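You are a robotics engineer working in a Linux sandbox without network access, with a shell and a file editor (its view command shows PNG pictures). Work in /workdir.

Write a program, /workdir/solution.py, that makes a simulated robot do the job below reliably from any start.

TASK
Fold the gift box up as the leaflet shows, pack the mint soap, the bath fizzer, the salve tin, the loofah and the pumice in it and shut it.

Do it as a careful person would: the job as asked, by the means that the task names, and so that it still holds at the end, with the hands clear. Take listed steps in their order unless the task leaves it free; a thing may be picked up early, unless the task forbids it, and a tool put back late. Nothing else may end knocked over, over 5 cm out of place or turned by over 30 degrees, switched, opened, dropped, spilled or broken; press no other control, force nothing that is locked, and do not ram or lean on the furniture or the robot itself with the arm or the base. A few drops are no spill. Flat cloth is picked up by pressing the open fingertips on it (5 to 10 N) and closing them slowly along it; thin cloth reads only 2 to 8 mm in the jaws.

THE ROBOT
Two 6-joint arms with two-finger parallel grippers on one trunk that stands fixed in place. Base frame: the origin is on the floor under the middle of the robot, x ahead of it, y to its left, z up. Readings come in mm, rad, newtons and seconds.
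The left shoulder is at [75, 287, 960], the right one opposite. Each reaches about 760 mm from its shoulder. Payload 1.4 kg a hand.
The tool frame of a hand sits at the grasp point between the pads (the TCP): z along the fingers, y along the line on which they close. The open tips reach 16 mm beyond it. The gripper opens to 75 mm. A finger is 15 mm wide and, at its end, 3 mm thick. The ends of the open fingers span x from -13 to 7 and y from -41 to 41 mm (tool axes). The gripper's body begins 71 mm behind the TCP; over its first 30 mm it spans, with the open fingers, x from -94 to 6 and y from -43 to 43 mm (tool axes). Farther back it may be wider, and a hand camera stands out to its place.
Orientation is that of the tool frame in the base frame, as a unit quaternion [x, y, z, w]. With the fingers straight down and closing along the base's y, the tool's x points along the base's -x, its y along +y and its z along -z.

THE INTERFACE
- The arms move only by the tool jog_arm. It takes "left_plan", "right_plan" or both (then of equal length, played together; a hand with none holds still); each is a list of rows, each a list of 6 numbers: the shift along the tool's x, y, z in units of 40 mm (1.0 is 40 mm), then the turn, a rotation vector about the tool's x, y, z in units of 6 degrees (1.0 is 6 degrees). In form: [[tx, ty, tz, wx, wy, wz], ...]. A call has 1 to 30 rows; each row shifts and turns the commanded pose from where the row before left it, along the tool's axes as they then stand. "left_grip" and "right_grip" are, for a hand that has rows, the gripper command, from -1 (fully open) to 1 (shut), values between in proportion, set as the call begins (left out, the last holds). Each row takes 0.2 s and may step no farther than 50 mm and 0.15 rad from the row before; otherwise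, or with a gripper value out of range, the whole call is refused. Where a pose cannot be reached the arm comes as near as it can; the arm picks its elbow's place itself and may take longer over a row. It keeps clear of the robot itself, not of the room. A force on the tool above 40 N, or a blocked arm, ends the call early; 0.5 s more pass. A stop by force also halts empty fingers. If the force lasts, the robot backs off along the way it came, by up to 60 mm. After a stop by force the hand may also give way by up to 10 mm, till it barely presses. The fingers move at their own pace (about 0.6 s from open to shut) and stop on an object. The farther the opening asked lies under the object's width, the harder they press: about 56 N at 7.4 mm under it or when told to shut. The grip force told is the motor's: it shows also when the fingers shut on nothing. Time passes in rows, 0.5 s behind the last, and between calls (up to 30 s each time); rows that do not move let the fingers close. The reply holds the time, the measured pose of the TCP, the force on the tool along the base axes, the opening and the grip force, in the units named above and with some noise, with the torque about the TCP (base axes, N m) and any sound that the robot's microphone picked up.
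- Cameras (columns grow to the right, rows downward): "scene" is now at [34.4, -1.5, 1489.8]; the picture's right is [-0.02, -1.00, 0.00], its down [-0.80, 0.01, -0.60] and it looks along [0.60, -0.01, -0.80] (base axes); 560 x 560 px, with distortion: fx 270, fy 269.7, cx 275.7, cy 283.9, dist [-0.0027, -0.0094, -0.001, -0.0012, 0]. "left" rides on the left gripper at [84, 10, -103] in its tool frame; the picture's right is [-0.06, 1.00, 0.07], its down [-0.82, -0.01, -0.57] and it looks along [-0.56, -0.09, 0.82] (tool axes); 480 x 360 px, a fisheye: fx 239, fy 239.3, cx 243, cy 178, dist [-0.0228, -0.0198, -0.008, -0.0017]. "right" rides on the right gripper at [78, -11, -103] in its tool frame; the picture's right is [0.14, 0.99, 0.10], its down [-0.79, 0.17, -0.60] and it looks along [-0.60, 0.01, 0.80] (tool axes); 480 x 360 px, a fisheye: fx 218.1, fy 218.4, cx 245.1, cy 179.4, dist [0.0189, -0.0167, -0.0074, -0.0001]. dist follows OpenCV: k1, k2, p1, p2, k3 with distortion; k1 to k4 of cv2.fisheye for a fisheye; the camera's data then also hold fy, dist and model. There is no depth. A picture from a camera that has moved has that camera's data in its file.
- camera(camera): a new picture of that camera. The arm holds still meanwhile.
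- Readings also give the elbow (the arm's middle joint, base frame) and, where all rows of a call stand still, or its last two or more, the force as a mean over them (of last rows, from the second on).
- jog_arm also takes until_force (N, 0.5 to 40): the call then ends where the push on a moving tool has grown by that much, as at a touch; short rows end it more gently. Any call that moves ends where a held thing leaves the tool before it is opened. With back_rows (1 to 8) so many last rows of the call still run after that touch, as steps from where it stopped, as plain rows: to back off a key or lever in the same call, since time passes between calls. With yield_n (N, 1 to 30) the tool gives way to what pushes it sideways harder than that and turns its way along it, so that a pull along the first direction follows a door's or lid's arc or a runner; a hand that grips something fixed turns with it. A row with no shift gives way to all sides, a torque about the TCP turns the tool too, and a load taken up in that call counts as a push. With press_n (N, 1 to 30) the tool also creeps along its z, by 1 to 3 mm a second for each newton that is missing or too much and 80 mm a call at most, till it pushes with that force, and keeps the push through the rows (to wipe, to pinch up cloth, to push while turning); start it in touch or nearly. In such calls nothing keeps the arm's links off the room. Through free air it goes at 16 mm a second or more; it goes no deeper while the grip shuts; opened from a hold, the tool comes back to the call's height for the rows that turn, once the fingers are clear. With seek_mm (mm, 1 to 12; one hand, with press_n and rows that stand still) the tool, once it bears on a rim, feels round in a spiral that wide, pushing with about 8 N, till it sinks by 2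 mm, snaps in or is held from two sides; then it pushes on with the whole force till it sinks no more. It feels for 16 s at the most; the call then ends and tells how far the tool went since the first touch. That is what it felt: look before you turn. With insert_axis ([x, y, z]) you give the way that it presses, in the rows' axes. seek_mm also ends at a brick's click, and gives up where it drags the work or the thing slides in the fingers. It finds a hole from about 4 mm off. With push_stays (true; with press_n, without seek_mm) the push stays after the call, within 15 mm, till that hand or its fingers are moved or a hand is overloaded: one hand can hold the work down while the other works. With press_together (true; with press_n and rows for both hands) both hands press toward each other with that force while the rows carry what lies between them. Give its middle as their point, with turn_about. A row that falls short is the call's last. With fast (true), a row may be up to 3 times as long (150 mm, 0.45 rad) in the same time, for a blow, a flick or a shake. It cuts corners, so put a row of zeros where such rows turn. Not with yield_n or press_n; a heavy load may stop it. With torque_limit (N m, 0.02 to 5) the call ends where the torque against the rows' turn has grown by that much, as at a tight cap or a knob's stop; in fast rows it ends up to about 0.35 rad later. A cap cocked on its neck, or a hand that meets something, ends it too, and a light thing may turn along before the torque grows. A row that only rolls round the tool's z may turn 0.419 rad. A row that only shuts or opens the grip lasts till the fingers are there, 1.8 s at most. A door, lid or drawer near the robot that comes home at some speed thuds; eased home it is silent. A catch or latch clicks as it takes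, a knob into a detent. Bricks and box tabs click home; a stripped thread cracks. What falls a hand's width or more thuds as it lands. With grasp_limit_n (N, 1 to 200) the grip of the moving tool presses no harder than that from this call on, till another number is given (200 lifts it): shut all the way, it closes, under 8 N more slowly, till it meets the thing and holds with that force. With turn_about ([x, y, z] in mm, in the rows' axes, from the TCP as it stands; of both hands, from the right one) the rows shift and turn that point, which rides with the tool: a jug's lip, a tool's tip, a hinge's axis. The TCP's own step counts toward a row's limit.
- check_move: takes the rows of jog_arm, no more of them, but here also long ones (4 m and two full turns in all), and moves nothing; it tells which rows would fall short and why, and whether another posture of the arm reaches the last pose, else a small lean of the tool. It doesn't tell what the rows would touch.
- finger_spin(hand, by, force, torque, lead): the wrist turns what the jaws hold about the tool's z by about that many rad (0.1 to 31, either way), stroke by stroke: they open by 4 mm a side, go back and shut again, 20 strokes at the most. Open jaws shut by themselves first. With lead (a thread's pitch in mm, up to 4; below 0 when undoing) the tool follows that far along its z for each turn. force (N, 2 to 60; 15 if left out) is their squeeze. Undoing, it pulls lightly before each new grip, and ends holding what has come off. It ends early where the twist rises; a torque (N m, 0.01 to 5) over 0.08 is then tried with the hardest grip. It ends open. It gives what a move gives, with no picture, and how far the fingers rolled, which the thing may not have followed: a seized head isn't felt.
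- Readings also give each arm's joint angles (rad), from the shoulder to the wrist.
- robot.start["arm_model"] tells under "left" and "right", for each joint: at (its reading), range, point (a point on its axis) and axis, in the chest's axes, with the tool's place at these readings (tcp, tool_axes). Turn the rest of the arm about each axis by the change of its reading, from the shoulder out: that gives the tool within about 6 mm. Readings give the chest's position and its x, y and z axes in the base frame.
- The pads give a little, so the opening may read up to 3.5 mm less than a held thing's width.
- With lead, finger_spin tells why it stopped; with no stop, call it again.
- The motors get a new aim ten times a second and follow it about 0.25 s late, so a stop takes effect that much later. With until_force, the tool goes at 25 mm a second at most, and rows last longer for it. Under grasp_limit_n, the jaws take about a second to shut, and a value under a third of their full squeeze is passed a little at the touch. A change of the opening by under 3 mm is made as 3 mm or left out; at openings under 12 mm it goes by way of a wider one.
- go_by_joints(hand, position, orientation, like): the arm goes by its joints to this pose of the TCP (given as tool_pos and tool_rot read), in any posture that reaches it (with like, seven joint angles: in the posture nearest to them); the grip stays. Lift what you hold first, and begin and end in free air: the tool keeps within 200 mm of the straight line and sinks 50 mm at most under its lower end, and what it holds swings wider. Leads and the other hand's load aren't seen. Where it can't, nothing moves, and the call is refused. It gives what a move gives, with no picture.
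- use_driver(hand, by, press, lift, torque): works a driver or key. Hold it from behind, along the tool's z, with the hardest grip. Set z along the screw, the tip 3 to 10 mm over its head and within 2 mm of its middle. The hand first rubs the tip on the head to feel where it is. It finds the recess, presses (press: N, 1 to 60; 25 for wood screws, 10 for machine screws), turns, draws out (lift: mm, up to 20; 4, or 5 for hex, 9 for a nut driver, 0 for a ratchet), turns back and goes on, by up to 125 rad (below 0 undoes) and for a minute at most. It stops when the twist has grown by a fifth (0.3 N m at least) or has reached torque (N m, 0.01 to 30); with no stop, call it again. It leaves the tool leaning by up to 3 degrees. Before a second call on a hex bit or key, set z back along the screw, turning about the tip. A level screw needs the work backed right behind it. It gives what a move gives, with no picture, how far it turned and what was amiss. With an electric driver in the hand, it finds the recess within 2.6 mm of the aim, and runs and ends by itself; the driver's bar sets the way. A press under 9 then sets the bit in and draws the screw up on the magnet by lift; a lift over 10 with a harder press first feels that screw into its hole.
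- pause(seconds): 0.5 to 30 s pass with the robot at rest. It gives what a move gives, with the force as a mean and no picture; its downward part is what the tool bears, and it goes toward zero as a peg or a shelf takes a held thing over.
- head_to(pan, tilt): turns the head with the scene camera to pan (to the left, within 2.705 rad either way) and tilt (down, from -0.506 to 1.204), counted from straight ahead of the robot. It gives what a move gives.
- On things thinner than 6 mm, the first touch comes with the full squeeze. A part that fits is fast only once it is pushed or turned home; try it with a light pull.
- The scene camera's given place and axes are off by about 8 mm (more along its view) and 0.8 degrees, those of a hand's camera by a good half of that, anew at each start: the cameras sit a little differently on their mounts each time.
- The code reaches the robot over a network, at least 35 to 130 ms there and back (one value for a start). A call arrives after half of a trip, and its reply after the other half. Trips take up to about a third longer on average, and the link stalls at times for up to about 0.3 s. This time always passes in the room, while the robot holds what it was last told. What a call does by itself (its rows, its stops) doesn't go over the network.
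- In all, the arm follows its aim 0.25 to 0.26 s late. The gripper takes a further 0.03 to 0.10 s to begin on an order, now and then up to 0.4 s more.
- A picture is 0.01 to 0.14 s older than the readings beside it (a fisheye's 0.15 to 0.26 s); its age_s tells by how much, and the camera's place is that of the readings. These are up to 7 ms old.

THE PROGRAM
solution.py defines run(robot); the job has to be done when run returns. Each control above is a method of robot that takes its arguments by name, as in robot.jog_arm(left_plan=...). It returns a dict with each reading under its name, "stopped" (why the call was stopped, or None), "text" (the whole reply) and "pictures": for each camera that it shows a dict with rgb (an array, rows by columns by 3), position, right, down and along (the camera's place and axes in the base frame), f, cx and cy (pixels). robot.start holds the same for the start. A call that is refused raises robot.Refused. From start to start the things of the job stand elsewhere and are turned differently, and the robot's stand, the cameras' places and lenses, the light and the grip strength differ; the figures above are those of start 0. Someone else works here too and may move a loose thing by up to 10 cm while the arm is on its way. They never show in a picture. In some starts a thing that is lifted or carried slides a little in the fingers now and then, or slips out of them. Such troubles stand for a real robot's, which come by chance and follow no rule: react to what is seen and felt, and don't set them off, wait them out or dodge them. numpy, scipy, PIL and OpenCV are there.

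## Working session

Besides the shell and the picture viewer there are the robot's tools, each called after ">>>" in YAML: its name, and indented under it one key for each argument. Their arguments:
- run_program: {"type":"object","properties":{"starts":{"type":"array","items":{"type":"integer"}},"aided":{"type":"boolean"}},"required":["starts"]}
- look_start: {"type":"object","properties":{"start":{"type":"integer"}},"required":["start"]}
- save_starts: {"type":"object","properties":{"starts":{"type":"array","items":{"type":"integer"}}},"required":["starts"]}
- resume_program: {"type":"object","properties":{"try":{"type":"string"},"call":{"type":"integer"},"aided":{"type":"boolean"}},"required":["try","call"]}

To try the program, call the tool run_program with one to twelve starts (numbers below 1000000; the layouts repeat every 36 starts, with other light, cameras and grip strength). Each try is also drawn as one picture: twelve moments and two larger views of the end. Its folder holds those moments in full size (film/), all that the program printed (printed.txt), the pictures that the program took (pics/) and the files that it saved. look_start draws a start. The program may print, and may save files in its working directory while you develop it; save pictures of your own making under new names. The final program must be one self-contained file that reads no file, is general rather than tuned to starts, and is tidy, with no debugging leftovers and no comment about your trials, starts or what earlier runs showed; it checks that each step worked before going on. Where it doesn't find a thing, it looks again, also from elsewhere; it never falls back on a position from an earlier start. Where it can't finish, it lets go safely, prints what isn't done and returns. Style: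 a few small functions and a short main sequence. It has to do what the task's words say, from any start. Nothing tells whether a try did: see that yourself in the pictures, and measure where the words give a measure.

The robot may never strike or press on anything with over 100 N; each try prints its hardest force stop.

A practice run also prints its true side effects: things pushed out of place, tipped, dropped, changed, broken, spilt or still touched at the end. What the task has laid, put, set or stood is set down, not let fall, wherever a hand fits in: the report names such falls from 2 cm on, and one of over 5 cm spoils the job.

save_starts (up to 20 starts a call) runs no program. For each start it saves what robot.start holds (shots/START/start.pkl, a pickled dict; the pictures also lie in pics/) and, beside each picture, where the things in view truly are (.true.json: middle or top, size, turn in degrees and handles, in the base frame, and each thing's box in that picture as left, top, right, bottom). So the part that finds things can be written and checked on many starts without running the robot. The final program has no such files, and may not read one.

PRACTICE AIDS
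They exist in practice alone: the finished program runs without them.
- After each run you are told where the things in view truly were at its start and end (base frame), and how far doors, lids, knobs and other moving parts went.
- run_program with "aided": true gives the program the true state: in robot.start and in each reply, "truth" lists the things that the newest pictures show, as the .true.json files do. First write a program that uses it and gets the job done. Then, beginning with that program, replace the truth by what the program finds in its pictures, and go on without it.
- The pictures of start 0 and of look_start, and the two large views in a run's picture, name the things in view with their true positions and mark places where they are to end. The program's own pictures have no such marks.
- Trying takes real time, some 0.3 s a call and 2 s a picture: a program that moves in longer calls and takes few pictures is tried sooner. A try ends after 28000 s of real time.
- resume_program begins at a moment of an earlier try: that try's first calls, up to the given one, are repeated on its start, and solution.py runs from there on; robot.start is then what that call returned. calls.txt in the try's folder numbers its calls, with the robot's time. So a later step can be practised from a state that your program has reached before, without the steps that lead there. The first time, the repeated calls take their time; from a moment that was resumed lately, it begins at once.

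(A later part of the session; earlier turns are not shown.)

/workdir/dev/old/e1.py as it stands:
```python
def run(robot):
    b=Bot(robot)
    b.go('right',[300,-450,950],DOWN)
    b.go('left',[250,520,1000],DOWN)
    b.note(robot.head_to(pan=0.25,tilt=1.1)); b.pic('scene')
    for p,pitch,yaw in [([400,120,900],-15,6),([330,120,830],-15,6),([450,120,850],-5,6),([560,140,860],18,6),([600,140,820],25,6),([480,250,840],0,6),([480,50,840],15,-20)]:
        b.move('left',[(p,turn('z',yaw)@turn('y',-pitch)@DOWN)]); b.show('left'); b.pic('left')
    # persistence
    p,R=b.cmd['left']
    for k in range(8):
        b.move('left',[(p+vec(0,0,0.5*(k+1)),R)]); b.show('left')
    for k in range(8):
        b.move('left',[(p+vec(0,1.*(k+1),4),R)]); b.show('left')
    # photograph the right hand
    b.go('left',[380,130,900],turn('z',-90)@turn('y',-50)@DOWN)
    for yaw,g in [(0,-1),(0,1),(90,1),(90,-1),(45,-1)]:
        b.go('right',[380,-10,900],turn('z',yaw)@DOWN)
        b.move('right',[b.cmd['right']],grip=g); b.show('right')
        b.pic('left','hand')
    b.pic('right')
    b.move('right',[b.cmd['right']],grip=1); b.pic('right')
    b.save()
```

```bash
cd /workdir; cat dev/find.py dev/rig.py
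```

```text
CELL = 4.0
MAP = np.stack(np.meshgrid(np.arange(100, 920, CELL), np.arange(-560, 800, CELL), indexing="ij"), -1)
BOARD = np.array(mirrored([(-120, 85), (120, 85)]), float)


def from_above(belief, view, places, height):
    """A picture's colours at (x, y) places of a level plane."""
    R, p = belief.camera(view)
    return sample(view.rgb, view.pixels((np.insert(places, 2, height, -1) - p) @ R))


def slopes(image, blur=1.0):
    smooth = cv2.GaussianBlur(image.astype(np.float32), (0, 0), blur)
    return np.array(np.gradient(smooth, axis=(0, 1)))


def drawn(outlines, shape, middle, heading):
    """A mask of outlines (mm) that are turned by a heading and laid about a cell."""
    mask = np.zeros(shape, np.uint8)
    for outline in outlines:
        cells = outline @ turn("z", heading)[:2, :2].T / CELL + middle
        cv2.fillPoly(mask, [np.round(16 * cells[:, ::-1]).astype(np.int32)], 1, shift=4)
    return mask


def best_match(image, outlines, headings):
    """The x, y and heading at which outlines best enclose something bright on the map, and how well (up to 1)."""
    seen = slopes(image)
    seen /= np.linalg.norm(seen, axis=0) + 0.01 * (image.mean() + 25)
    best = (None, -1.0)
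    for heading in headings:
        shape = slopes(drawn(outlines, (181, 181), 90, heading))
        score = sum(cv2.filter2D(a, -1, b, borderType=cv2.BORDER_CONSTANT) for a, b in zip(seen, shape))
        score /= np.linalg.norm(shape, axis=0).sum()
        cell = np.unravel_index(score.argmax(), score.shape)
        if score[cell] > best[1]:
            best = (vec(*MAP[cell], heading), score[cell])
    return best


def box_outlines(belief, view):
    """What the box's panels hide of the table from a camera, in the box's frame."""
    box_R, box_p = belief.box()
    eye = box_R.T @ (belief.camera(view)[1] - box_p)
    outlines = []
    for (_, _, _, outline), (R, t) in zip(PANELS.values(), panel_frames(belief.folds()).values()):
        rays = np.insert(vec(*outline), 2, CARD, 1) @ R.T + t - eye
        outlines.append((eye - rays * eye[2] / rays[:, 2:])[:, :2])
    return outlines


def find_box(belief, view, headings):
    """Search a scene picture for the box, wherever it lies; tells the share of its outline that was met."""
    height = belief.get("box")[2]
    colours = from_above(belief, view, MAP, height)
    (x, y, heading), _ = best_match(colours[..., 2] - 0.4 * colours[..., 1], box_outlines(belief, view), headings)
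    belief.mean[belief.at["box"]] = x, y, height, heading
    belief.loosen("box", (10, 10, 0, 2))
    return belief.see_box(view)


def ear_angle(belief, view, name):
    """The angle at which a picture best shows the cut top edge of an ear."""
    (camera_R, camera_p), (box_R, box_p) = belief.camera(view), belief.box()
    contrast = np.linalg.norm(slopes(np.log(view.rgb[..., 1] + 30), 0.7), axis=0).clip(max=0.12)
    edge = np.linspace((85, 144, CARD / 2), (112, 144, CARD / 2), 12) * (*np.sign(PANELS[name][3][0]), 1)

    def clearness(angle):
        R, t = panel_frames({**belief.folds(), name: angle})[name]
        return sample(contrast, view.pixels(((edge @ R.T + t) @ box_R.T + box_p - camera_p) @ camera_R)[None]).mean()

    return max(range(-20, 106, 2), key=lambda angle: clearness(angle) * (1.3 if angle > 68 else 1))


def bare_wood(colours, box):
    """Masks of the table's top and of the things on it; the wood is known by its colour round the box."""
    near, red = cv2.dilate(box, disc(4)), colours[..., 0]
    around = (cv2.dilate(box, disc(12)) > near) & (red > 0.6 * np.median(red[box > 0]))
    warmth = cv2.GaussianBlur(np.log((red + 30) / (colours[..., 2] + 30)), (0, 0), 1)
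    usual, bright = np.median(warmth[around]), np.median(red[around])
    sharp = np.linalg.norm(slopes(np.log(colours + 30), 0.8), axis=0).max(-1) > 0.05
    other = (warmth < usual - 0.05 - 0.35 * abs(usual)) | (red < 0.45 * bright) | sharp
    other = cv2.morphologyEx(other.astype(np.uint8) & (1 - near), cv2.MORPH_CLOSE, disc(4))
    _, regions, stats, _ = cv2.connectedComponentsWithStats(other)
    things = other & (stats[regions, cv2.CC_STAT_AREA] > 400)
    wood = cv2.morphologyEx((1 - things) & (red > 0.7 * bright) & (1 - near), cv2.MORPH_OPEN, disc(4))
    _, regions = cv2.connectedComponents(wood | near)
    hull = cv2.convexHull(cv2.findNonZero(box | wood & (regions == np.median(regions[box > 0]))))
    return cv2.fillConvexPoly(0 * wood, hull, 1), things


class Table:
    """What a scene picture tells of the room round the box: the table's top, the things on it and the treats' board."""

    def __init__(self, belief, view):
        x, y, height, heading = belief.get("box")
        colours = from_above(belief, view, MAP, height)
        self.find_board(belief, view)
        top, things = bare_wood(colours, self.mask(box_outlines(belief, view), (x, y, heading)))
        things &= (cv2.erode(top, disc(4)) > 0) | (MAP[..., 0] > 450)
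        things |= self.mask([BOARD], self.board)
        self.inside, self.clear = (CELL * cv2.distanceTransform(a, cv2.DIST_L2, 5) for a in (top, 1 - things))

    def find_board(self, belief, view):
        red = from_above(belief, view, MAP, belief.get("box")[2] + BOARD_HEIGHT)[..., 0]
        self.board, _ = best_match(255 - red, [BOARD], range(0, 180, 3))

    @staticmethod
    def mask(outlines, place):
        return drawn(outlines, MAP.shape[:2], (vec(*place[:2]) - MAP[0, 0]) / CELL, place[2])

    @staticmethod
    def least(image, points, stations):
        """The lowest value of a map under points of the box, for each station (x, y, heading) of the box."""
        R, p = station_frames(stations, 0)
        cells = np.round(((points @ np.swapaxes(R, 1, 2) + p[:, None])[..., :2] - MAP[0, 0]) / CELL).astype(int)
        cells = np.clip(cells, 0, np.array(image.shape) - 1)
        return image[cells[..., 0], cells[..., 1]].min(1)


def disc(radius):
    return cv2.getStructuringElement(cv2.MORPH_ELLIPSE, (2 * radius + 1, 2 * radius + 1))


def station_frames(stations, height):
    R = Rot.from_rotvec(np.radians(stations[:, 2:]) * vec(0, 0, 1)).as_matrix()
    return R, np.insert(stations[:, :2], 2, height, 1)


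TREAT_HEIGHT, BOARD_HEIGHT = 22.0, 9.0
TREAT_SHAPES = [(0, size, size) for size in (41, 44, 47, 51, 55)]
TREAT_SHAPES += [(heading, *size) for heading in range(0, 180, 10) for size in ((53, 35), (58, 38), (63, 42))]


class Treat:
    """A round or oblong thing; place is the middle of its underside."""

    def __init__(self, place, heading, length, width, score=1.0):
        self.place, self.heading, self.length, self.width, self.score = vec(*place), heading, length, width, score

    def room(self, points):
        """How far points lie beside it."""
        d = (points - self.place) @ turn("z", self.heading)
        return np.hypot(np.maximum(abs(d[..., 0]) - (self.length - self.width) / 2, 0), d[..., 1]) - self.width / 2


def edge_field(image, faint):
    """The directions of an image's edges as complex numbers of doubled angle, so that light and dark do not matter."""
    down, across = slopes(image, 0.8)
    slope = np.atleast_3d(down + 1j * across)
    return (slope ** 2).sum(-1) / ((abs(slope) ** 2).sum(-1) + faint ** 2)


def treat_outline(heading, length, width):
    angles, squareness = np.arange(0, 360, 10), 1 if length == width else 0.72
    ring = np.c_[cos(angles), sin(angles)]
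    return (np.sign(ring) * abs(ring) ** squareness * (length / 2, width / 2)) @ turn("z", heading)[:2, :2].T


def rim_field(points, cell):
    """The edge field of the hull of points."""
    half = int(48 / cell)
    corners = np.round(4 * (points[:, ::-1] / cell + half) + 1.5).astype(np.int32)
    mask = cv2.fillConvexPoly(np.zeros((8 * half + 4,) * 2, np.float32), cv2.convexHull(corners), 1)
    rim = edge_field(cv2.resize(mask, None, fx=0.25, fy=0.25, interpolation=cv2.INTER_AREA), 1)
    return rim / abs(rim).sum()


def stands_out(belief, view, treat):
    """The share of a treat's surroundings that differs from it in colour."""
    ring = treat_outline(treat.heading, treat.length, treat.width)
    inside, outside = np.log(30 + from_above(belief, view, treat.place[:2] + vec(0.6 * ring, 1.3 * ring), treat.place[2] + TREAT_HEIGHT))
    return np.mean(abs(outside - np.median(inside, 0)).max(1) > 0.1)


def spot_treats(belief, view, middle, reach, cell=1.5):
    """The treats that a picture shows within reach of a point of the level they lie on, the clearest first."""
    steps = np.arange(-reach - 44, reach + 44, cell)
    grid = np.stack(np.meshgrid(steps, steps, indexing="ij"), -1) + middle[:2]
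    edges = edge_field(np.log(from_above(belief, view, grid, middle[2] + TREAT_HEIGHT / 2) + 30), 0.012 * cell)
    ray = middle - belief.camera(view)[1]
    slant, scores = -0.4 * TREAT_HEIGHT * ray[:2] / ray[2], []
    for shape in TREAT_SHAPES:
        ring = treat_outline(*shape)
        rim = (rim_field(ring + slant, cell) + rim_field(np.r_[ring + slant, ring - slant], cell)) / 2
        scores.append(cv2.filter2D(edges.real, -1, rim.real) + cv2.filter2D(edges.imag, -1, rim.imag))
    best, shapes, treats = np.max(scores, 0), np.argmax(scores, 0), []
    best[abs(grid - middle[:2]).max(-1) > reach] = 0
    while best.max() > 0.35:
        at = np.unravel_index(best.argmax(), best.shape)
        treats.append(Treat((*grid[at], middle[2]), *TREAT_SHAPES[shapes[at]]))
        treats[-1].score = best[at] * stands_out(belief, view, treats[-1])
        best[np.linalg.norm(grid - grid[at], axis=-1) < 36] = 0
    return sorted(treats, key=lambda treat: -treat.score)


TIP = vec(0, 0, 16)
OPEN, SHUT = 75.0, 0.0


def hand_turn(yaw=0.0, ahead=0.0, aside=0.0):
    """A tool orientation: fingers down, then leant ahead and to the left, then turned about the vertical."""
    return turn("z", yaw) @ turn("x", aside) @ turn("y", -ahead) @ DOWN


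class Aim:
    """Where a point of the tool is to be, how the tool is turned there and the force it is to push with."""

    def __init__(self, place, R, force=(0, 0, 0), point=TIP):
        self.place, self.R, self.force, self.point = vec(*place), R, vec(*force), vec(*point)

    def within(self, R, p):
        return Aim(R @ self.place + p, R @ self.R, R @ self.force, self.point)

    def pose(self, R, p):
        """The tool's pose for this aim in a frame, or in each of many."""
        return R @ (self.place - self.R @ self.point) + p, R @ self.R

    def shifted(self, *shift):
        return Aim(self.place + shift, self.R, self.force, self.point)

    def toward(self, other, share):
        place = self.place + self.R @ (other.point - self.point)
        swing = Rot.from_rotvec(share * Rot.from_matrix(other.R @ self.R.T).as_rotvec()).as_matrix()
        return Aim(place + share * (other.place - place), swing @ self.R,
                   self.force + share * (other.force - self.force), other.point)


class Stopped(Exception):
    """A motion could not be carried through."""


class Unfinished(Exception):
    """The job cannot go on."""


class Rig:
    """The robot, moved by true places and forces."""

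    def __init__(self, robot):
        self.robot, self.reading, self.belief = robot, robot.start, Belief()
        self.command, self.aim, self.asked = {}, {}, dict.fromkeys(SIDE, OPEN)
        self.trim = {hand: np.zeros(6) for hand in SIDE}
        self.heard, self.table = "", None
        for hand in SIDE:
            self.take_over(hand)

    def read_pose(self, hand):
        return vec(*self.reading[hand + "_tool_pos"]), Rot.from_quat(self.reading[hand + "_tool_rot"]).as_matrix()

    def joints(self, hand):
        return joints_for(hand, *self.read_pose(hand))

    def opening(self, hand):
        return self.reading[hand + "_gripper_width"]

    def take_over(self, hand):
        """Go on from where the arm stands."""
        push = -vec(*self.reading[hand + "_ft_force"])
        loaded = np.linalg.norm(push) > 6
        self.command[hand] = self.felt_command(hand) if loaded else self.read_pose(hand)
        self.aim[hand] = Aim(*self.belief.tool(hand, self.joints(hand)), push * loaded, (0, 0, 0))

    def felt_command(self, hand):
        """The pose that the motors are pulling toward, going by their torques."""
        force, torque = (-vec(*self.reading[hand + key]) for key in ("_ft_force", "_wrist_torque"))
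        return pose_for(hand, flexed(hand, self.joints(hand), force, torque=1000 * torque))

    def where(self, hand, point=None):
        """The true place of a point of the tool in the box's frame."""
        (p, R), (box_R, box_p) = self.belief.tool(hand, self.joints(hand)), self.belief.box()
        return box_R.T @ (p + R @ (self.aim[hand].point if point is None else vec(*point)) - box_p)

    def joints_at(self, hand, aim):
        p = aim.place - aim.R @ aim.point - self.belief.get(hand + " foot")
        return joints_for(hand, p, aim.R) - self.belief.joint_error(hand)

    def eased(self, hand, aim):
        """The aim with its orientation changed as little as the arm needs to get there."""
        def turned(x):
            return cv2.Rodrigues(x)[0] @ aim.R

        def faults(x):
            q = self.joints_at(hand, Aim(aim.place, turned(x), point=aim.point))
            left = np.r_[margins(hand, aim.place - turned(x) @ aim.point, turned(x)), 118 - abs(np.degrees(q[5]))]
            return np.r_[x * vec(3, 3, 2), np.minimum(left - 7, 0)]

        if not faults(np.zeros(3)).any():
            return aim
        return Aim(aim.place, turned(least_squares(faults, np.zeros(3), x_scale=0.2, max_nfev=60).x), aim.force, aim.point)

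    def command_for(self, hand, aim):
        """The pose to command so that the soft arm, held at the aim, pushes with its force."""
        q = self.joints_at(hand, aim)
        if aim.force.any():
            q = flexed(hand, q, aim.force, aim.point)
        return pose_for(hand, np.clip(q + self.trim[hand], JOINT_RANGE[:, 0] + 0.03, JOINT_RANGE[:, 1] - 0.03))

    def row_to(self, hand, aim):
        (p, R), (to_p, to_R) = self.command[hand], self.command_for(hand, aim)
        shift, swing = R.T @ (to_p - p), Rot.from_matrix(R.T @ to_R).as_rotvec()
        shift, swing = shift / max(1, np.linalg.norm(shift) / 48), swing / max(1, np.linalg.norm(swing) / 0.148)
        self.command[hand] = (p + R @ shift, R @ Rot.from_rotvec(swing).as_matrix())
        return np.r_[shift / 40, np.degrees(swing) / 6].tolist()

    def row_count(self, hand, aim, speed):
        (p, R), (to_p, to_R) = self.command[hand], self.command_for(hand, aim)
        return max(np.linalg.norm(to_p - p) / (0.2 * speed), Rot.from_matrix(R.T @ to_R).magnitude() / 0.12)

    def move(self, paths, speed=150, grip=None, frame=None, **options):
        """Lead the hands through their aims (in the box's frame), in step; tells whether nothing stopped them."""
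        frame = frame or self.belief.box()
        plans, stages = {hand: [] for hand in paths}, []
        for stage, aims in enumerate(zip(*paths.values())):
            goals = {hand: self.eased(hand, aim.within(*frame)) for hand, aim in zip(paths, aims)}
            count = int(max(self.row_count(hand, goal, speed) for hand, goal in goals.items())) + 1
            stages += [stage] * count
            for hand, goal in goals.items():
                plans[hand] += [self.row_to(hand, self.aim[hand].toward(goal, (k + 1) / count)) for k in range(count)]
                self.aim[hand] = goal
        for hand, opening in (grip or {}).items():
            options.update(self.grip_order(hand, opening))
        for first in range(0, len(stages), 30):
            part = {hand + "_plan": rows[first:first + 30] for hand, rows in plans.items()}
            if not self.note(self.robot.jog_arm(**part, **options)):
                row = re.search(r"row (\d+)", self.reading["stopped"] or "")
                rest = row and {hand: aims[stages[first + int(row[1]) - 1]:] for hand, aims in paths.items()}
                return bool(rest) and self.move(rest, speed, None, frame, **options)
        return True

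    def grip_order(self, hand, opening):
        self.asked[hand] = opening
        return {hand + "_grip": float(np.clip(1 - 2 * opening / OPEN, -1, 1))}

    def note(self, reading):
        """Take in a reply; tells whether the robot still holds the poses that it was sent to."""
        self.reading = reading
        self.heard += str(reading.get("heard", ""))
        lost = [hand for hand in SIDE
                if reading["stopped"] or hand + " hand out of reach" in reading["text"] or self.gave_up_push(hand)]
        for hand in lost:
            self.take_over(hand)
        harmless = any(f"({hand} hand): the held thing left" in str(reading["stopped"]) and self.asked[hand] > 10 for hand in SIDE)
        if reading["stopped"] and not harmless:
            raise Stopped(reading["stopped"])
        return not lost

    def gave_up_push(self, hand):
        asked, felt = np.linalg.norm(self.aim[hand].force), np.linalg.norm(self.reading[hand + "_ft_force"])
        return asked > 15 and felt < 5 and np.linalg.norm(self.read_pose(hand)[0] - self.command[hand][0]) > 25

    def go(self, hand, *aims, grip=None, **options):
        return self.move({hand: aims}, grip=None if grip is None else {hand: grip}, **options)

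    def travel(self, hand, aim, frame=None, **options):
        """Go to an aim through free air, turning the wrist the way that its joints allow."""
        start, goal = self.aim[hand], self.eased(hand, aim.within(*(frame or self.belief.box())))
        q, to_q = (joints_for(hand, a.place - a.R @ a.point, a.R) for a in (start, goal))
        shares = np.linspace(0, 1, int(np.abs(to_q - q).max() / 0.5) + 2)[1:-1]
        way = [Aim(start.toward(goal, k).place, pose_for(hand, q + k * (to_q - q))[1], point=goal.point) for k in shares]
        return self.go(hand, *way, goal, frame=BASE, **options)

    def park(self, hand):
        if np.linalg.norm(self.aim[hand].place - PARK[hand].place) > 5:
            self.travel(hand, PARK[hand], BASE, speed=220)

    def stay(self, hand, **options):
        return self.go(hand, self.aim[hand], frame=BASE, **options)

    def pause(self, seconds):
        self.note(self.robot.pause(seconds=seconds))

    def grip(self, hand, opening, limit=200):
        """Set the fingers and wait for them."""
        self.note(self.robot.jog_arm(**{hand + "_plan": [[0.0] * 6]}, **self.grip_order(hand, opening), grasp_limit_n=limit))

    def check(self, hand, least, most):
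        """Make sure that the fingers hold something of such a width."""
        if not least <= self.opening(hand) <= most:
            raise Stopped("the fingers missed")

    def resync(self, hand):
        """In free air: make sure that the robot's commanded pose is the one on record."""
        p, R = self.command[hand]
        try:
            self.note(self.robot.go_by_joints(hand=hand, position=p.tolist(), like=self.reading[hand + "_joint angles"],
                                              orientation=Rot.from_matrix(R).as_quat().tolist()))
        except self.robot.Refused:
            pass

    def settle(self, hand, within=1.5, keep=False):
        """Work off what friction and loads leave between a hand and its aim; with keep, later moves allow for it too."""
        for _ in range(5):
            goal, q = self.joints_at(hand, self.aim[hand]), self.joints(hand)
            if np.linalg.norm(pose_for(hand, goal)[0] - pose_for(hand, q)[0]) < within:
                break
            self.trim[hand] = np.clip(self.trim[hand] + 0.8 * (goal - q), -0.1, 0.1)
            self.stay(hand)
        self.trim[hand] *= keep

    def picture(self, camera):
        self.pause(0.5)
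        picture = self.robot.camera(camera=camera)["pictures"][camera]
        if camera not in SIDE:
            return View(camera, picture)
        self.belief.reset(camera + " play", 0, PLAY)
        return View(camera, picture, self.read_pose(camera))

    def look(self, camera, enough=0.5):
        """Bring the belief up to date with a new picture; tells whether the box was recognised in it."""
        view = self.picture(camera)
        if camera in SIDE and self.opening(camera) > 70:
            self.belief.see_fingers(view, self.opening(camera))
        return self.belief.see_box(view, enough) >= enough

    def approach(self, hand, aim, opening=OPEN):
        """Come to where a motion begins and see from there how the box lies now."""
        self.travel(hand, aim, grip=opening, speed=220, grasp_limit_n=200)
        self.resync(hand)
        self.review(hand, 2)

    def review(self, hand, shift=8, folds=None):
        """Look how the box lies, which may have shifted; folds gives the likely (angle, spread) of those worked on."""
        self.belief.loosen("box", vec(1, 1, 0, 0.3) * shift)
        for name, (angle, spread) in (folds or {}).items():
            self.belief.reset(name, angle, spread)
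        self.look(hand)

    def let_go(self):
        """Open the fingers a little and draw the hands back and up."""
        for hand in SIDE:
            aim = self.aim[hand]
            self.trim[hand] *= 0
            if np.linalg.norm(aim.place - PARK[hand].place) > 60:
                self.grip(hand, self.opening(hand) + 20)
                self.go(hand, Aim(aim.place, aim.R, point=aim.point).shifted(*(vec(0, 0, 60) - 40 * aim.R[:, 2])), frame=BASE)


BASE = (np.eye(3), np.zeros(3))
PARK = {"left": Aim((250, 560, 940), DOWN), "right": Aim((280, -480, 940), DOWN)}
```

```bash
cd /workdir; cat dev/plan.py; cat dev/dbg.py dev/e1.py dev/mk.py
```

```text
STATIONS = np.array(list(product(range(240, 481, 12), range(20, 401, 19), range(-40, 111, 10))), float)
ENOUGH, AMPLE = 6.0, 20.0


class Rehearsal:
    """Stands in for the rig and only notes where a motion takes the hands."""

    def __init__(self, motion):
        self.scenes = [{}]
        motion(self)

    def go(self, hand, *aims, **_):
        for aim in aims:
            self.scenes.append({**self.scenes[-1], hand: aim})

    def approach(self, hand, aim, *_):
        self.go(hand, aim)

    def park(self, hand):
        self.scenes.append({other: aim for other, aim in self.scenes[-1].items() if other != hand})

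    def __getattr__(self, _):
        return lambda *_, **__: None

    travel = go


def aim_slack(hand, aim, R, p):
    """The slack at an aim in each of many frames; the pose that a hard push commands must clear the plate too."""
    pose = aim.pose(R, p)
    if np.linalg.norm(aim.force) < 10:
        return slack(hand, *pose)
    command = pose_for(hand, flexed(hand, joints_for(hand, *pose), R @ aim.force, aim.point))
    return np.minimum(slack(hand, *pose), off_plate(*command).min(-1) + 4)


def leeway(rig, motion, stations):
    """How far (degrees or mm) the arms keep from their limits and from each other in a motion, at each station."""
    R, p = station_frames(stations, rig.belief.get("box")[2])
    least, scenes = np.full(len(stations), AMPLE), Rehearsal(motion).scenes
    for before, scene in zip(scenes, scenes[1:]):
        alive = np.nonzero(least > 0)[0]
        for hand, aim in scene.items():
            if aim is not before.get(hand) and len(alive):
                least[alive] = np.minimum(least[alive], aim_slack(hand, aim, R[alive], p[alive]))
    for scene in scenes:
        alive = np.nonzero(least > 0)[0]
        if len(scene) == 2 and len(alive):
            arms = [arm_balls(hand, *aim.pose(R[alive], p[alive])) for hand, aim in scene.items()]
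            least[alive] = np.minimum(least[alive], gap(*arms))
    return least


def room_at(rig, stations, front=20):
    """How far the box keeps from other things and from tipping off the table, which it needs from u = front on."""
    rim = placed(rig.belief.folds(), RIM_PANEL[::3], RIM_POINT[::3])
    feet = np.array([(front, 60, 0), (front, -60, 0), (76, 60, 0), (76, -60, 0)], float)
    return np.minimum(rig.table.least(rig.table.clear, rim, stations) / 2, rig.table.least(rig.table.inside, feet, stations))


def station_now(rig):
    return rig.belief.get("box")[None, [0, 1, 3]]


def wall_grip(side, flip, ahead, u=10, height=29):
    """An aim that has a standing side wall between the fingers."""
    return Aim((u, 96.5 * SIDE[side], height), turn("y", -ahead) @ hand_turn(90 - 90 * flip))


def take_wall(rig, hand, grip, angle=90):
    """Close a hand on a side wall."""
    above = grip.shifted(0, np.sign(grip.place[1]) * 40 * cos(angle), 0)
    rig.approach(hand, above.shifted(0, 0, 110 - grip.place[2]), 38)
    rig.go(hand, above.shifted(0, 0, 60 - grip.place[2]))
    rig.settle(hand, 3)
    rig.go(hand, above)
    rig.grip(hand, SHUT, 45)
    rig.check(hand, 1.0, 5.0)


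def leave_wall(rig, hand, grip, folds=None):
    rig.grip(hand, 30)
    rig.go(hand, grip.shifted(0, 0, 110 - grip.place[2]))
    rig.review(hand, 6, {("left" if grip.place[1] > 0 else "right") + " side": (88, 4), **(folds or {})})


def carries(rig, start, ends):
    """For each end station the leeway of the best way to carry the box there from a start, and that (hand, side, grip)."""
    legs = [start + share * (ends - start) for share in np.linspace(0.2, 1, 5)]
    passable = np.min([room_at(rig, leg) for leg in legs], 0) >= min(room_at(rig, start)[0], 3)
    best, ways = np.zeros(len(ends)), np.full(len(ends), None)
    for hand, side, flip, ahead in product(SIDE, SIDE, (1, -1), (0, 15, -15, 30, -30)):
        grip = wall_grip(side, flip, ahead)

        def holding(rig):
            rig.go(hand, grip, grip.shifted(0, 0, 80))

        at_start = leeway(rig, holding, start)[0]
        if rig.belief.folds()[side + " side"] > 55 and at_start > 0:
            score = np.min([leeway(rig, holding, leg) for leg in legs], 0).clip(max=at_start) * passable
            for k in np.nonzero(score > best + 1)[0]:
                best[k], ways[k] = score[k], (hand, side, grip)
    return best, ways


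def carry(rig, hand, side, grip, station):
    """Lift the box a little by a side wall and set it down at a station."""
    rig.park(OTHER[hand])
    take_wall(rig, hand, grip, rig.belief.folds()[side + " side"])
    height, way = rig.belief.get("box")[2], np.linspace(station_now(rig)[0], station, 6)
    rig.go(hand, *[grip.shifted(0, 0, 6).within(*frame) for frame in zip(*station_frames(way, height))], frame=BASE, speed=120)
    rig.belief.mean[rig.belief.at["box"]] = np.insert(station, 2, height)
    rig.go(hand, grip)
    leave_wall(rig, hand, grip)


def bring_box(rig, steps, front):
    """Carry the box toward where the first step, and as many as may be of the next ones, can be done."""
    stations = STATIONS[room_at(rig, STATIONS, front) > 3]
    least, score = room_at(rig, stations, front).clip(max=AMPLE), np.zeros(len(stations))
    for ways in steps:
        alive = np.nonzero(least > 3)[0]
        if len(alive):
            least[alive] = np.minimum(least[alive], np.max([leeway(rig, way, stations[alive]) for way in ways], 0) - 4)
        score += np.where(least > 3, least, 0) * (3 if ways is steps[0] else 1)
    direct, ways = carries(rig, station_now(rig), STATIONS)
    for target in stations[score > 0][np.argsort(-score[score > 0] + 0.002 * np.linalg.norm(
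            (stations[score > 0] - station_now(rig)) * (1, 1, 3), axis=1))][:40]:
        both = np.where((STATIONS == target).all(1), direct, 0)
        if both.max() < ENOUGH:
            both = np.minimum(direct, carries(rig, target[None], STATIONS)[0])
        if both.max() > 1:
            return carry(rig, *ways[both.argmax()], STATIONS[both.argmax()])
    raise Unfinished("there is no room to work on the box")


def perform(rig, ways, *later, front=-20):
    """Do a step in the best of its ways, moving the box first if none is within reach; tells whether it ran through."""
    try:
        for _ in range(4):
            scores = [leeway(rig, way, station_now(rig))[0] - 0.01 * k for k, way in enumerate(ways)]
            if max(scores) >= ENOUGH and room_at(rig, station_now(rig), front)[0] > 0:
                way = ways[np.argmax(scores)]
                rig.park(OTHER[next(iter(next(filter(None, Rehearsal(way).scenes))))])
                way(rig)
                return True
            bring_box(rig, [ways, *later], front)
    except Stopped:
        recover(rig)
    return False


def overview(rig):
    """Take the hands out of the way and find the box anew from the head; gives the picture."""
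    for hand in SIDE:
        rig.park(hand)
    view = rig.picture("scene")
    rig.belief.loosen("box", (8, 8, 0, 2.5))
    if rig.belief.see_box(view, 0.7) < 0.7:
        find_box(rig.belief, view, rig.belief.get("box")[3] + np.arange(-60, 61, 3))
    return view


def recover(rig):
    rig.let_go()
    overview(rig)


import zlib, traceback, pickle, copy, base64, time
np.set_printoptions(precision=1,suppress=True,linewidth=200)
SHORT={'front wall':'front','wall top':'top','inner wall':'inner','back wall':'back','lid flap':'flap','left lid wing':'left wing','right lid wing':'right wing'}
ABBR=lambda k:''.join(w[0] for w in k.split()) if ' ' in k else k
class Spy:
    def __init__(s,robot): s.r=robot; s.Refused=robot.Refused; s.T={}; s.cur={}; s.n=0; s.snd=[]; s.start=s.note(robot.start)
    def note(s,r):
        s.cur={t['name']:t for t in r.get('truth',[])}; s.T.update(s.cur)
        for k,v in r.items():
            if 'out of reach' in k or (k=='stopped' and v): say('  !!',s.n,k,v)
            if 'sound' in k or 'hear' in k: say('  ~~',s.n,k,v)
        return r
    def __getattr__(s,k):
        def f(**kw):
            r=getattr(s.r,k)(**kw); s.n+=1; return s.note(r)
        return f
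LOG=[]; DES=[15]; LAST={}
def say(*a,nl='\n'):
    with open('log.txt','a') as f: print(nl+str(a[0]),*a[1:],file=f,end=' ')
def tfolds(T):
    return {SHORT.get(k[9:],k[9:]):t['now'] for k,t in T.items() if 'now' in t}
def tbox(rig):
    b=rig.robot.cur.get('gift box')
    if not b: return ''
    R,p=rig.belief.box(); d=np.round(R.T@(vec(*b['centre'])-p-vec(0,0,1.5))).astype(int)
    return f"{d} {((b['yaw']+90-rig.belief.get('box')[3]+180)%360-180) if 'yaw' in b else 99:.1f}"+(f" tilt{b['tilt']}" if b.get('tilt') else '')
def newbox(rig):
    t=tbox(rig); o=LAST.get('box'); LAST['box']=t or o; return '' if t==o else t
def sh(rig,h=None,tag=''):
    R,p=rig.belief.box(); o=[]
    for h in ([h] if h else SIDE):
        o+=[h[0],np.round(R.T@(rig.aim[h].place-p)).astype(int),np.round(rig.where(h)).astype(int),'F',np.round(R.T@rig.reading[h+'_ft_force']).astype(int),f'w{rig.opening(h):.0f}','L',np.round(np.degrees(np.arcsin((R.T@rig.belief.tool(h,rig.joints(h))[1])[:2,2]))).astype(int)]
    o+=[f'DESYNC{h[0]}{d:.0f}' for h in SIDE for d in [np.linalg.norm(rig.felt_command(h)[0]-rig.command[h][0])] if d>DES[0]]
    g=gap(*[arm_balls(h,*rig.read_pose(h)) for h in SIDE]); o+=[f'gap{g:.0f}'] if g<25 else []
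    say(rig.robot.n,tag,*o,'|',newbox(rig),' '.join(f'{ABBR(k)}={v:.1f}' if abs(v)<10 else f'{ABBR(k)}={v:.0f}' for k,v in sorted(tfolds(rig.robot.cur).items()) if abs(v-LAST.get(k,0))>.7)); LAST.update({k:v for k,v in tfolds(rig.robot.cur).items() if abs(v-LAST.get(k,0))>.7})
_see=Belief.see_box; _pic=Rig.picture; _move=Rig.move
SEE=[0.9]; RIG=[]; VERB=[1]
def picture(rig,cam):
    v=_pic(rig,cam); LOG.append(dict(n=rig.robot.n,name=cam,pic=v.lens,tool=rig.read_pose(cam) if cam in SIDE else None,before=(rig.belief.mean.copy(),rig.belief.cov.copy()),truth=dict(rig.robot.cur),T=dict(rig.robot.T),off=getattr(rig,'off',None),where=[f.name for f in traceback.extract_stack()[-7:-1]],q={h:rig.joints(h) for h in SIDE},w={h:rig.opening(h) for h in SIDE})); return v
def see_box(b,view,*a,**k):
    LOG[-1]['before']=(b.mean.copy(),b.cov.copy()); t=time.process_time()
    r=_see(b,view,*a,**k); LOG[-1]['after']=b.mean.copy(); tf=tfolds(RIG[0].robot.cur)
    if not CHEAT[0] and r<SEE[0]: say(RIG[0].robot.n,'see',view.name,f'#{len(LOG)-1} {r:.2f} {time.process_time()-t:.1f}s',b.get('box'),'err',tbox(RIG[0]),' '.join(f"{ABBR(k)}={v:.0f}"+(f"/{tf[k]:.0f}" if k in tf else '') for k,v in b.folds().items() if abs(tf.get(k,v)-v)>3))
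    return r
def move(rig,paths,*a,**k):
    r=_move(rig,paths,*a,**k)
    if VERB[0]: sh(rig,list(paths)[0] if len(paths)==1 else None)
    return r
Belief.see_box=see_box; Rig.picture=picture; Rig.move=move
MARKS={}
def mark(rig,name):
    rig.reading=rig.robot.pause(seconds=0.5)
    MARKS[name]=copy.deepcopy(dict({k:v for k,v in rig.__dict__.items() if k not in('robot','reading','belief','aim','table')},table=rig.table and {k:np.asarray(v).clip(-999,255).astype(np.uint8) if k!='board' else v for k,v in rig.table.__dict__.items()},n=rig.robot.n,T=rig.robot.T,belief=rig.belief.__dict__,aim={h:a.__dict__ for h,a in rig.aim.items()}))
    say('== mark',name,rig.robot.n,f"t={rig.reading['time_s']:.0f}")
def begin(robot):
    rig=Rig(Spy(robot)); RIG[:]=[rig]
    if RESUME:
        m=pickle.loads(zlib.decompress(base64.b64decode(RESUME))); rig.robot.n=m.pop('n'); rig.robot.T=m.pop('T'); rig.belief.__dict__.update(m.pop('belief')); rig.aim={h:Aim(**a) for h,a in m.pop('aim').items()}; t=m.pop('table'); rig.table=Table.__new__(Table); rig.table.__dict__.update({k:v.astype(float) for k,v in (t or {}).items()}); rig.__dict__.update(m)
    return rig
def run(robot):
    rig=begin(robot)
    try: main(rig)
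    except (Unfinished,SystemError) as e: say('END',e)
    except Exception: say(traceback.format_exc()[-700:])
    finally:
        pickle.dump(LOG,open('log.pkl','wb')); pickle.dump(MARKS,open('marks.pkl','wb'))
def cheat(rig,off=(1.5,-2.3,-0.55)):
    b=rig.robot.cur['gift box']; x=rig.belief.get('box'); R,p=rig.belief.box()
    c=vec(*b['centre'])-R@vec(off[0],off[1],0)
    rig.belief.mean[rig.belief.at['box']]=[c[0],c[1],x[2],b['yaw']+90-off[2]]
def wait(rig,s,h=None):
    rig.reading=rig.robot.pause(seconds=s); sh(rig,h,f'wait{s}')
CHEAT=[0]
_look=Rig.look; _perform=perform; _carry=carry; _pause=Rig.pause; _recover=recover
def truth_in(rig):
    if CHEAT[0]:
        if 'gift box' in rig.robot.cur: cheat(rig,LAST.setdefault('off',(0,0,0)))
        for k,a in tfolds(rig.robot.T).items(): rig.belief.reset(k,a,0)
def look(rig,cam,*a):
    r=_look(rig,cam,*a) if not CHEAT[0] else rig.picture(cam) and True
    truth_in(rig); return r
def recover(rig):
    say('RECOVER'); _recover(rig); truth_in(rig)
def carry(rig,hand,side,grip,station):
    say(rig.robot.n,'carry',hand,side,np.round(station_now(rig)[0]).astype(int),'>',station.astype(int)); v=VERB[0]; VERB[0]=0; _carry(rig,hand,side,grip,station); VERB[0]=v
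def told(way):
    def f(rig):
        if isinstance(rig,Rig): say(rig.robot.n,way.func.__name__.split('_')[0],*[np.round(v.place[:2]).astype(int) if isinstance(v,Aim) else round(v) if isinstance(v,float) else np.round(v).astype(int).tolist() if isinstance(v,list) else [round(a) for a in v.values()] if isinstance(v,dict) else v for k,v in way.keywords.items() if k in('hand','name','side','yaw','lean')])
        way(rig)
        if isinstance(rig,Rig): BUDGET[0]-=1
        if isinstance(rig,Rig): say('->',changes(rig),nl='')
    return f
def changes(rig,th=2):
    d={k:v for k,v in sorted(tfolds(rig.robot.T).items()) if abs(v-LAST.get(k,0))>th}; LAST.update(d); return ' '.join(f'{ABBR(k)}={v:.0f}' for k,v in d.items())
BUDGET=[999]
def perform(rig,ways,*a,**k):
    if BUDGET[0]<=0: raise SystemError('budget')
    return _perform(rig,[told(w) for w in ways],*a,**k)
def pause(rig,s):
    _pause(rig,s)
    if s>1: say('(',changes(rig,9),')',nl='')
Rig.look=look; Rig.pause=pause
_overview=overview; _transfer=transfer
ITEMS=('pumice','mint soap','loofah','salve tin','bath fizzer')
def overview(rig):
    m=(rig.belief.mean.copy(),rig.belief.cov.copy()); v=_overview(rig)
    if CHEAT[0]: rig.belief.mean,rig.belief.cov=m; truth_in(rig)
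    return v
def nearest(rig,place):
    R,p=rig.belief.box(); c=[(np.linalg.norm((d:=R.T@(vec(*t['centre'])-p)-place)[:2]),n,d,t) for n,t in rig.robot.cur.items() if n in ITEMS]
    if not c: return ''
    _,n,d,t=min(c); return f"{n[:4]} {np.round(d).astype(int)} y{(t.get('yaw',0)-rig.belief.get('box')[3])%180:.0f}"+(f" tilt{t['tilt']}" if t.get('tilt') else '')
def transfer(rig,t,hand,pick,put):
    say(rig.robot.n,'take',hand,np.round(t.place).astype(int),f'{t.length}x{t.width} y{t.heading%180:.0f} s{t.score:.2f} lean{np.degrees(np.arccos(-pick.R[2,2])):.0f}',nearest(rig,t.place))
    _transfer(rig,t,hand,pick,put); say('put',np.round(put.place[:2]).astype(int),nearest(rig,put.place)[4:],nl='')
def main(rig):
    order=[None,'survey','sides','ears','tip','roll','wings','flap','back','pack','shut']; at=lambda n:order.index(STAGE)<order.index(n)
    VERB[0]=0; DES[0]=80; BUDGET[0]=20
    if at('survey'):
        survey(rig); b=rig.robot.T['gift box']; R,p=rig.belief.box(); d=R.T@(vec(*b['centre'])-p)
        rig.off=(d[0],d[1],b['yaw']+90-rig.belief.get('box')[3]); mark(rig,'survey')
    CHEAT[0]=1; LAST['off']=rig.off
    if at('sides'):
        first=max(SIDE,key=lambda s:min(max(leeway(rig,w,station_now(rig))[0] for w in crease_ways(s+' side',a,90)) for a in (0,30)))
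        crease(rig,first+' side',90,short=35)
        for s in (first,OTHER[first]): crease(rig,s+' side',90,[crease_ways(OTHER[first]+' side',70,90)])
        mark(rig,'sides')
    if at('ears'):
        E=['right back ear','left back ear','left front ear','right front ear']
        for k,n in enumerate(E): perform(rig,ear_ways(n,rig.belief.folds()[n]),*[ear_ways(x) for x in E[k+1:]],tip_ways('front'),roll_ways())
        mark(rig,'ears')
        if min(v for k,v in rig.belief.folds().items() if 'ear' in k)<65: return
    if at('tip'):
        perform(rig,tip_ways('front'),roll_ways(),front=-115); mark(rig,'tip')
    if at('roll'):
        VERB[0]=0; perform(rig,roll_ways(),front=-72); mark(rig,'roll')
        if 'click' not in rig.heard: return
    BUDGET[0]=20
    if at('wings'):
        for s in SIDE: crease(rig,s+' wing',90,[crease_ways('right wing',70,90)],20)
        mark(rig,'wings')
    if at('flap'):
        crease(rig,'flap',72,[tip_ways('back')],20); mark(rig,'flap')
    if at('back'):
        perform(rig,tip_ways('back'),pack_ways(),shut_ways(),front=20); mark(rig,'back')
    BUDGET[0]=8
    if at('pack'):
        if max(leeway(rig,w,station_now(rig))[0] for w in shut_ways())<ENOUGH: bring_box(rig,[shut_ways(),pack_ways()],-76)
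        pack(rig); mark(rig,'pack')
    if at('shut'):
        perform(rig,shut_ways(rig.belief.folds()['back']),front=-76); overview(rig); mark(rig,'shut')
import zlib,sys,pickle,base64,glob,os
exp=sys.argv[1]; res='None'; st='None'
if len(sys.argv)>2:
    run=glob.glob(f'/workdir/runs/{int(sys.argv[2].split("_")[0]):03d}_start{sys.argv[2].split("_")[1] if "_" in sys.argv[2] else "*"}')[0]; m=pickle.load(open(run+'/marks.pkl','rb'))[sys.argv[3]]
    res=repr(base64.b64encode(zlib.compress(pickle.dumps(m)))); st=repr(sys.argv[3]); print(os.path.basename(run),'call',m['n'])
parts=[p for p in ('kin','vis','find','rig','plan','job','pack','dbg') if os.path.exists(f'/workdir/dev/{p}.py')]
open('/workdir/solution.py','w').write(''.join(open(f'/workdir/dev/{p}.py').read() for p in parts)+f'RESUME={res}\nSTAGE={st}\n'+open(f'/workdir/dev/{exp}.py').read())
```

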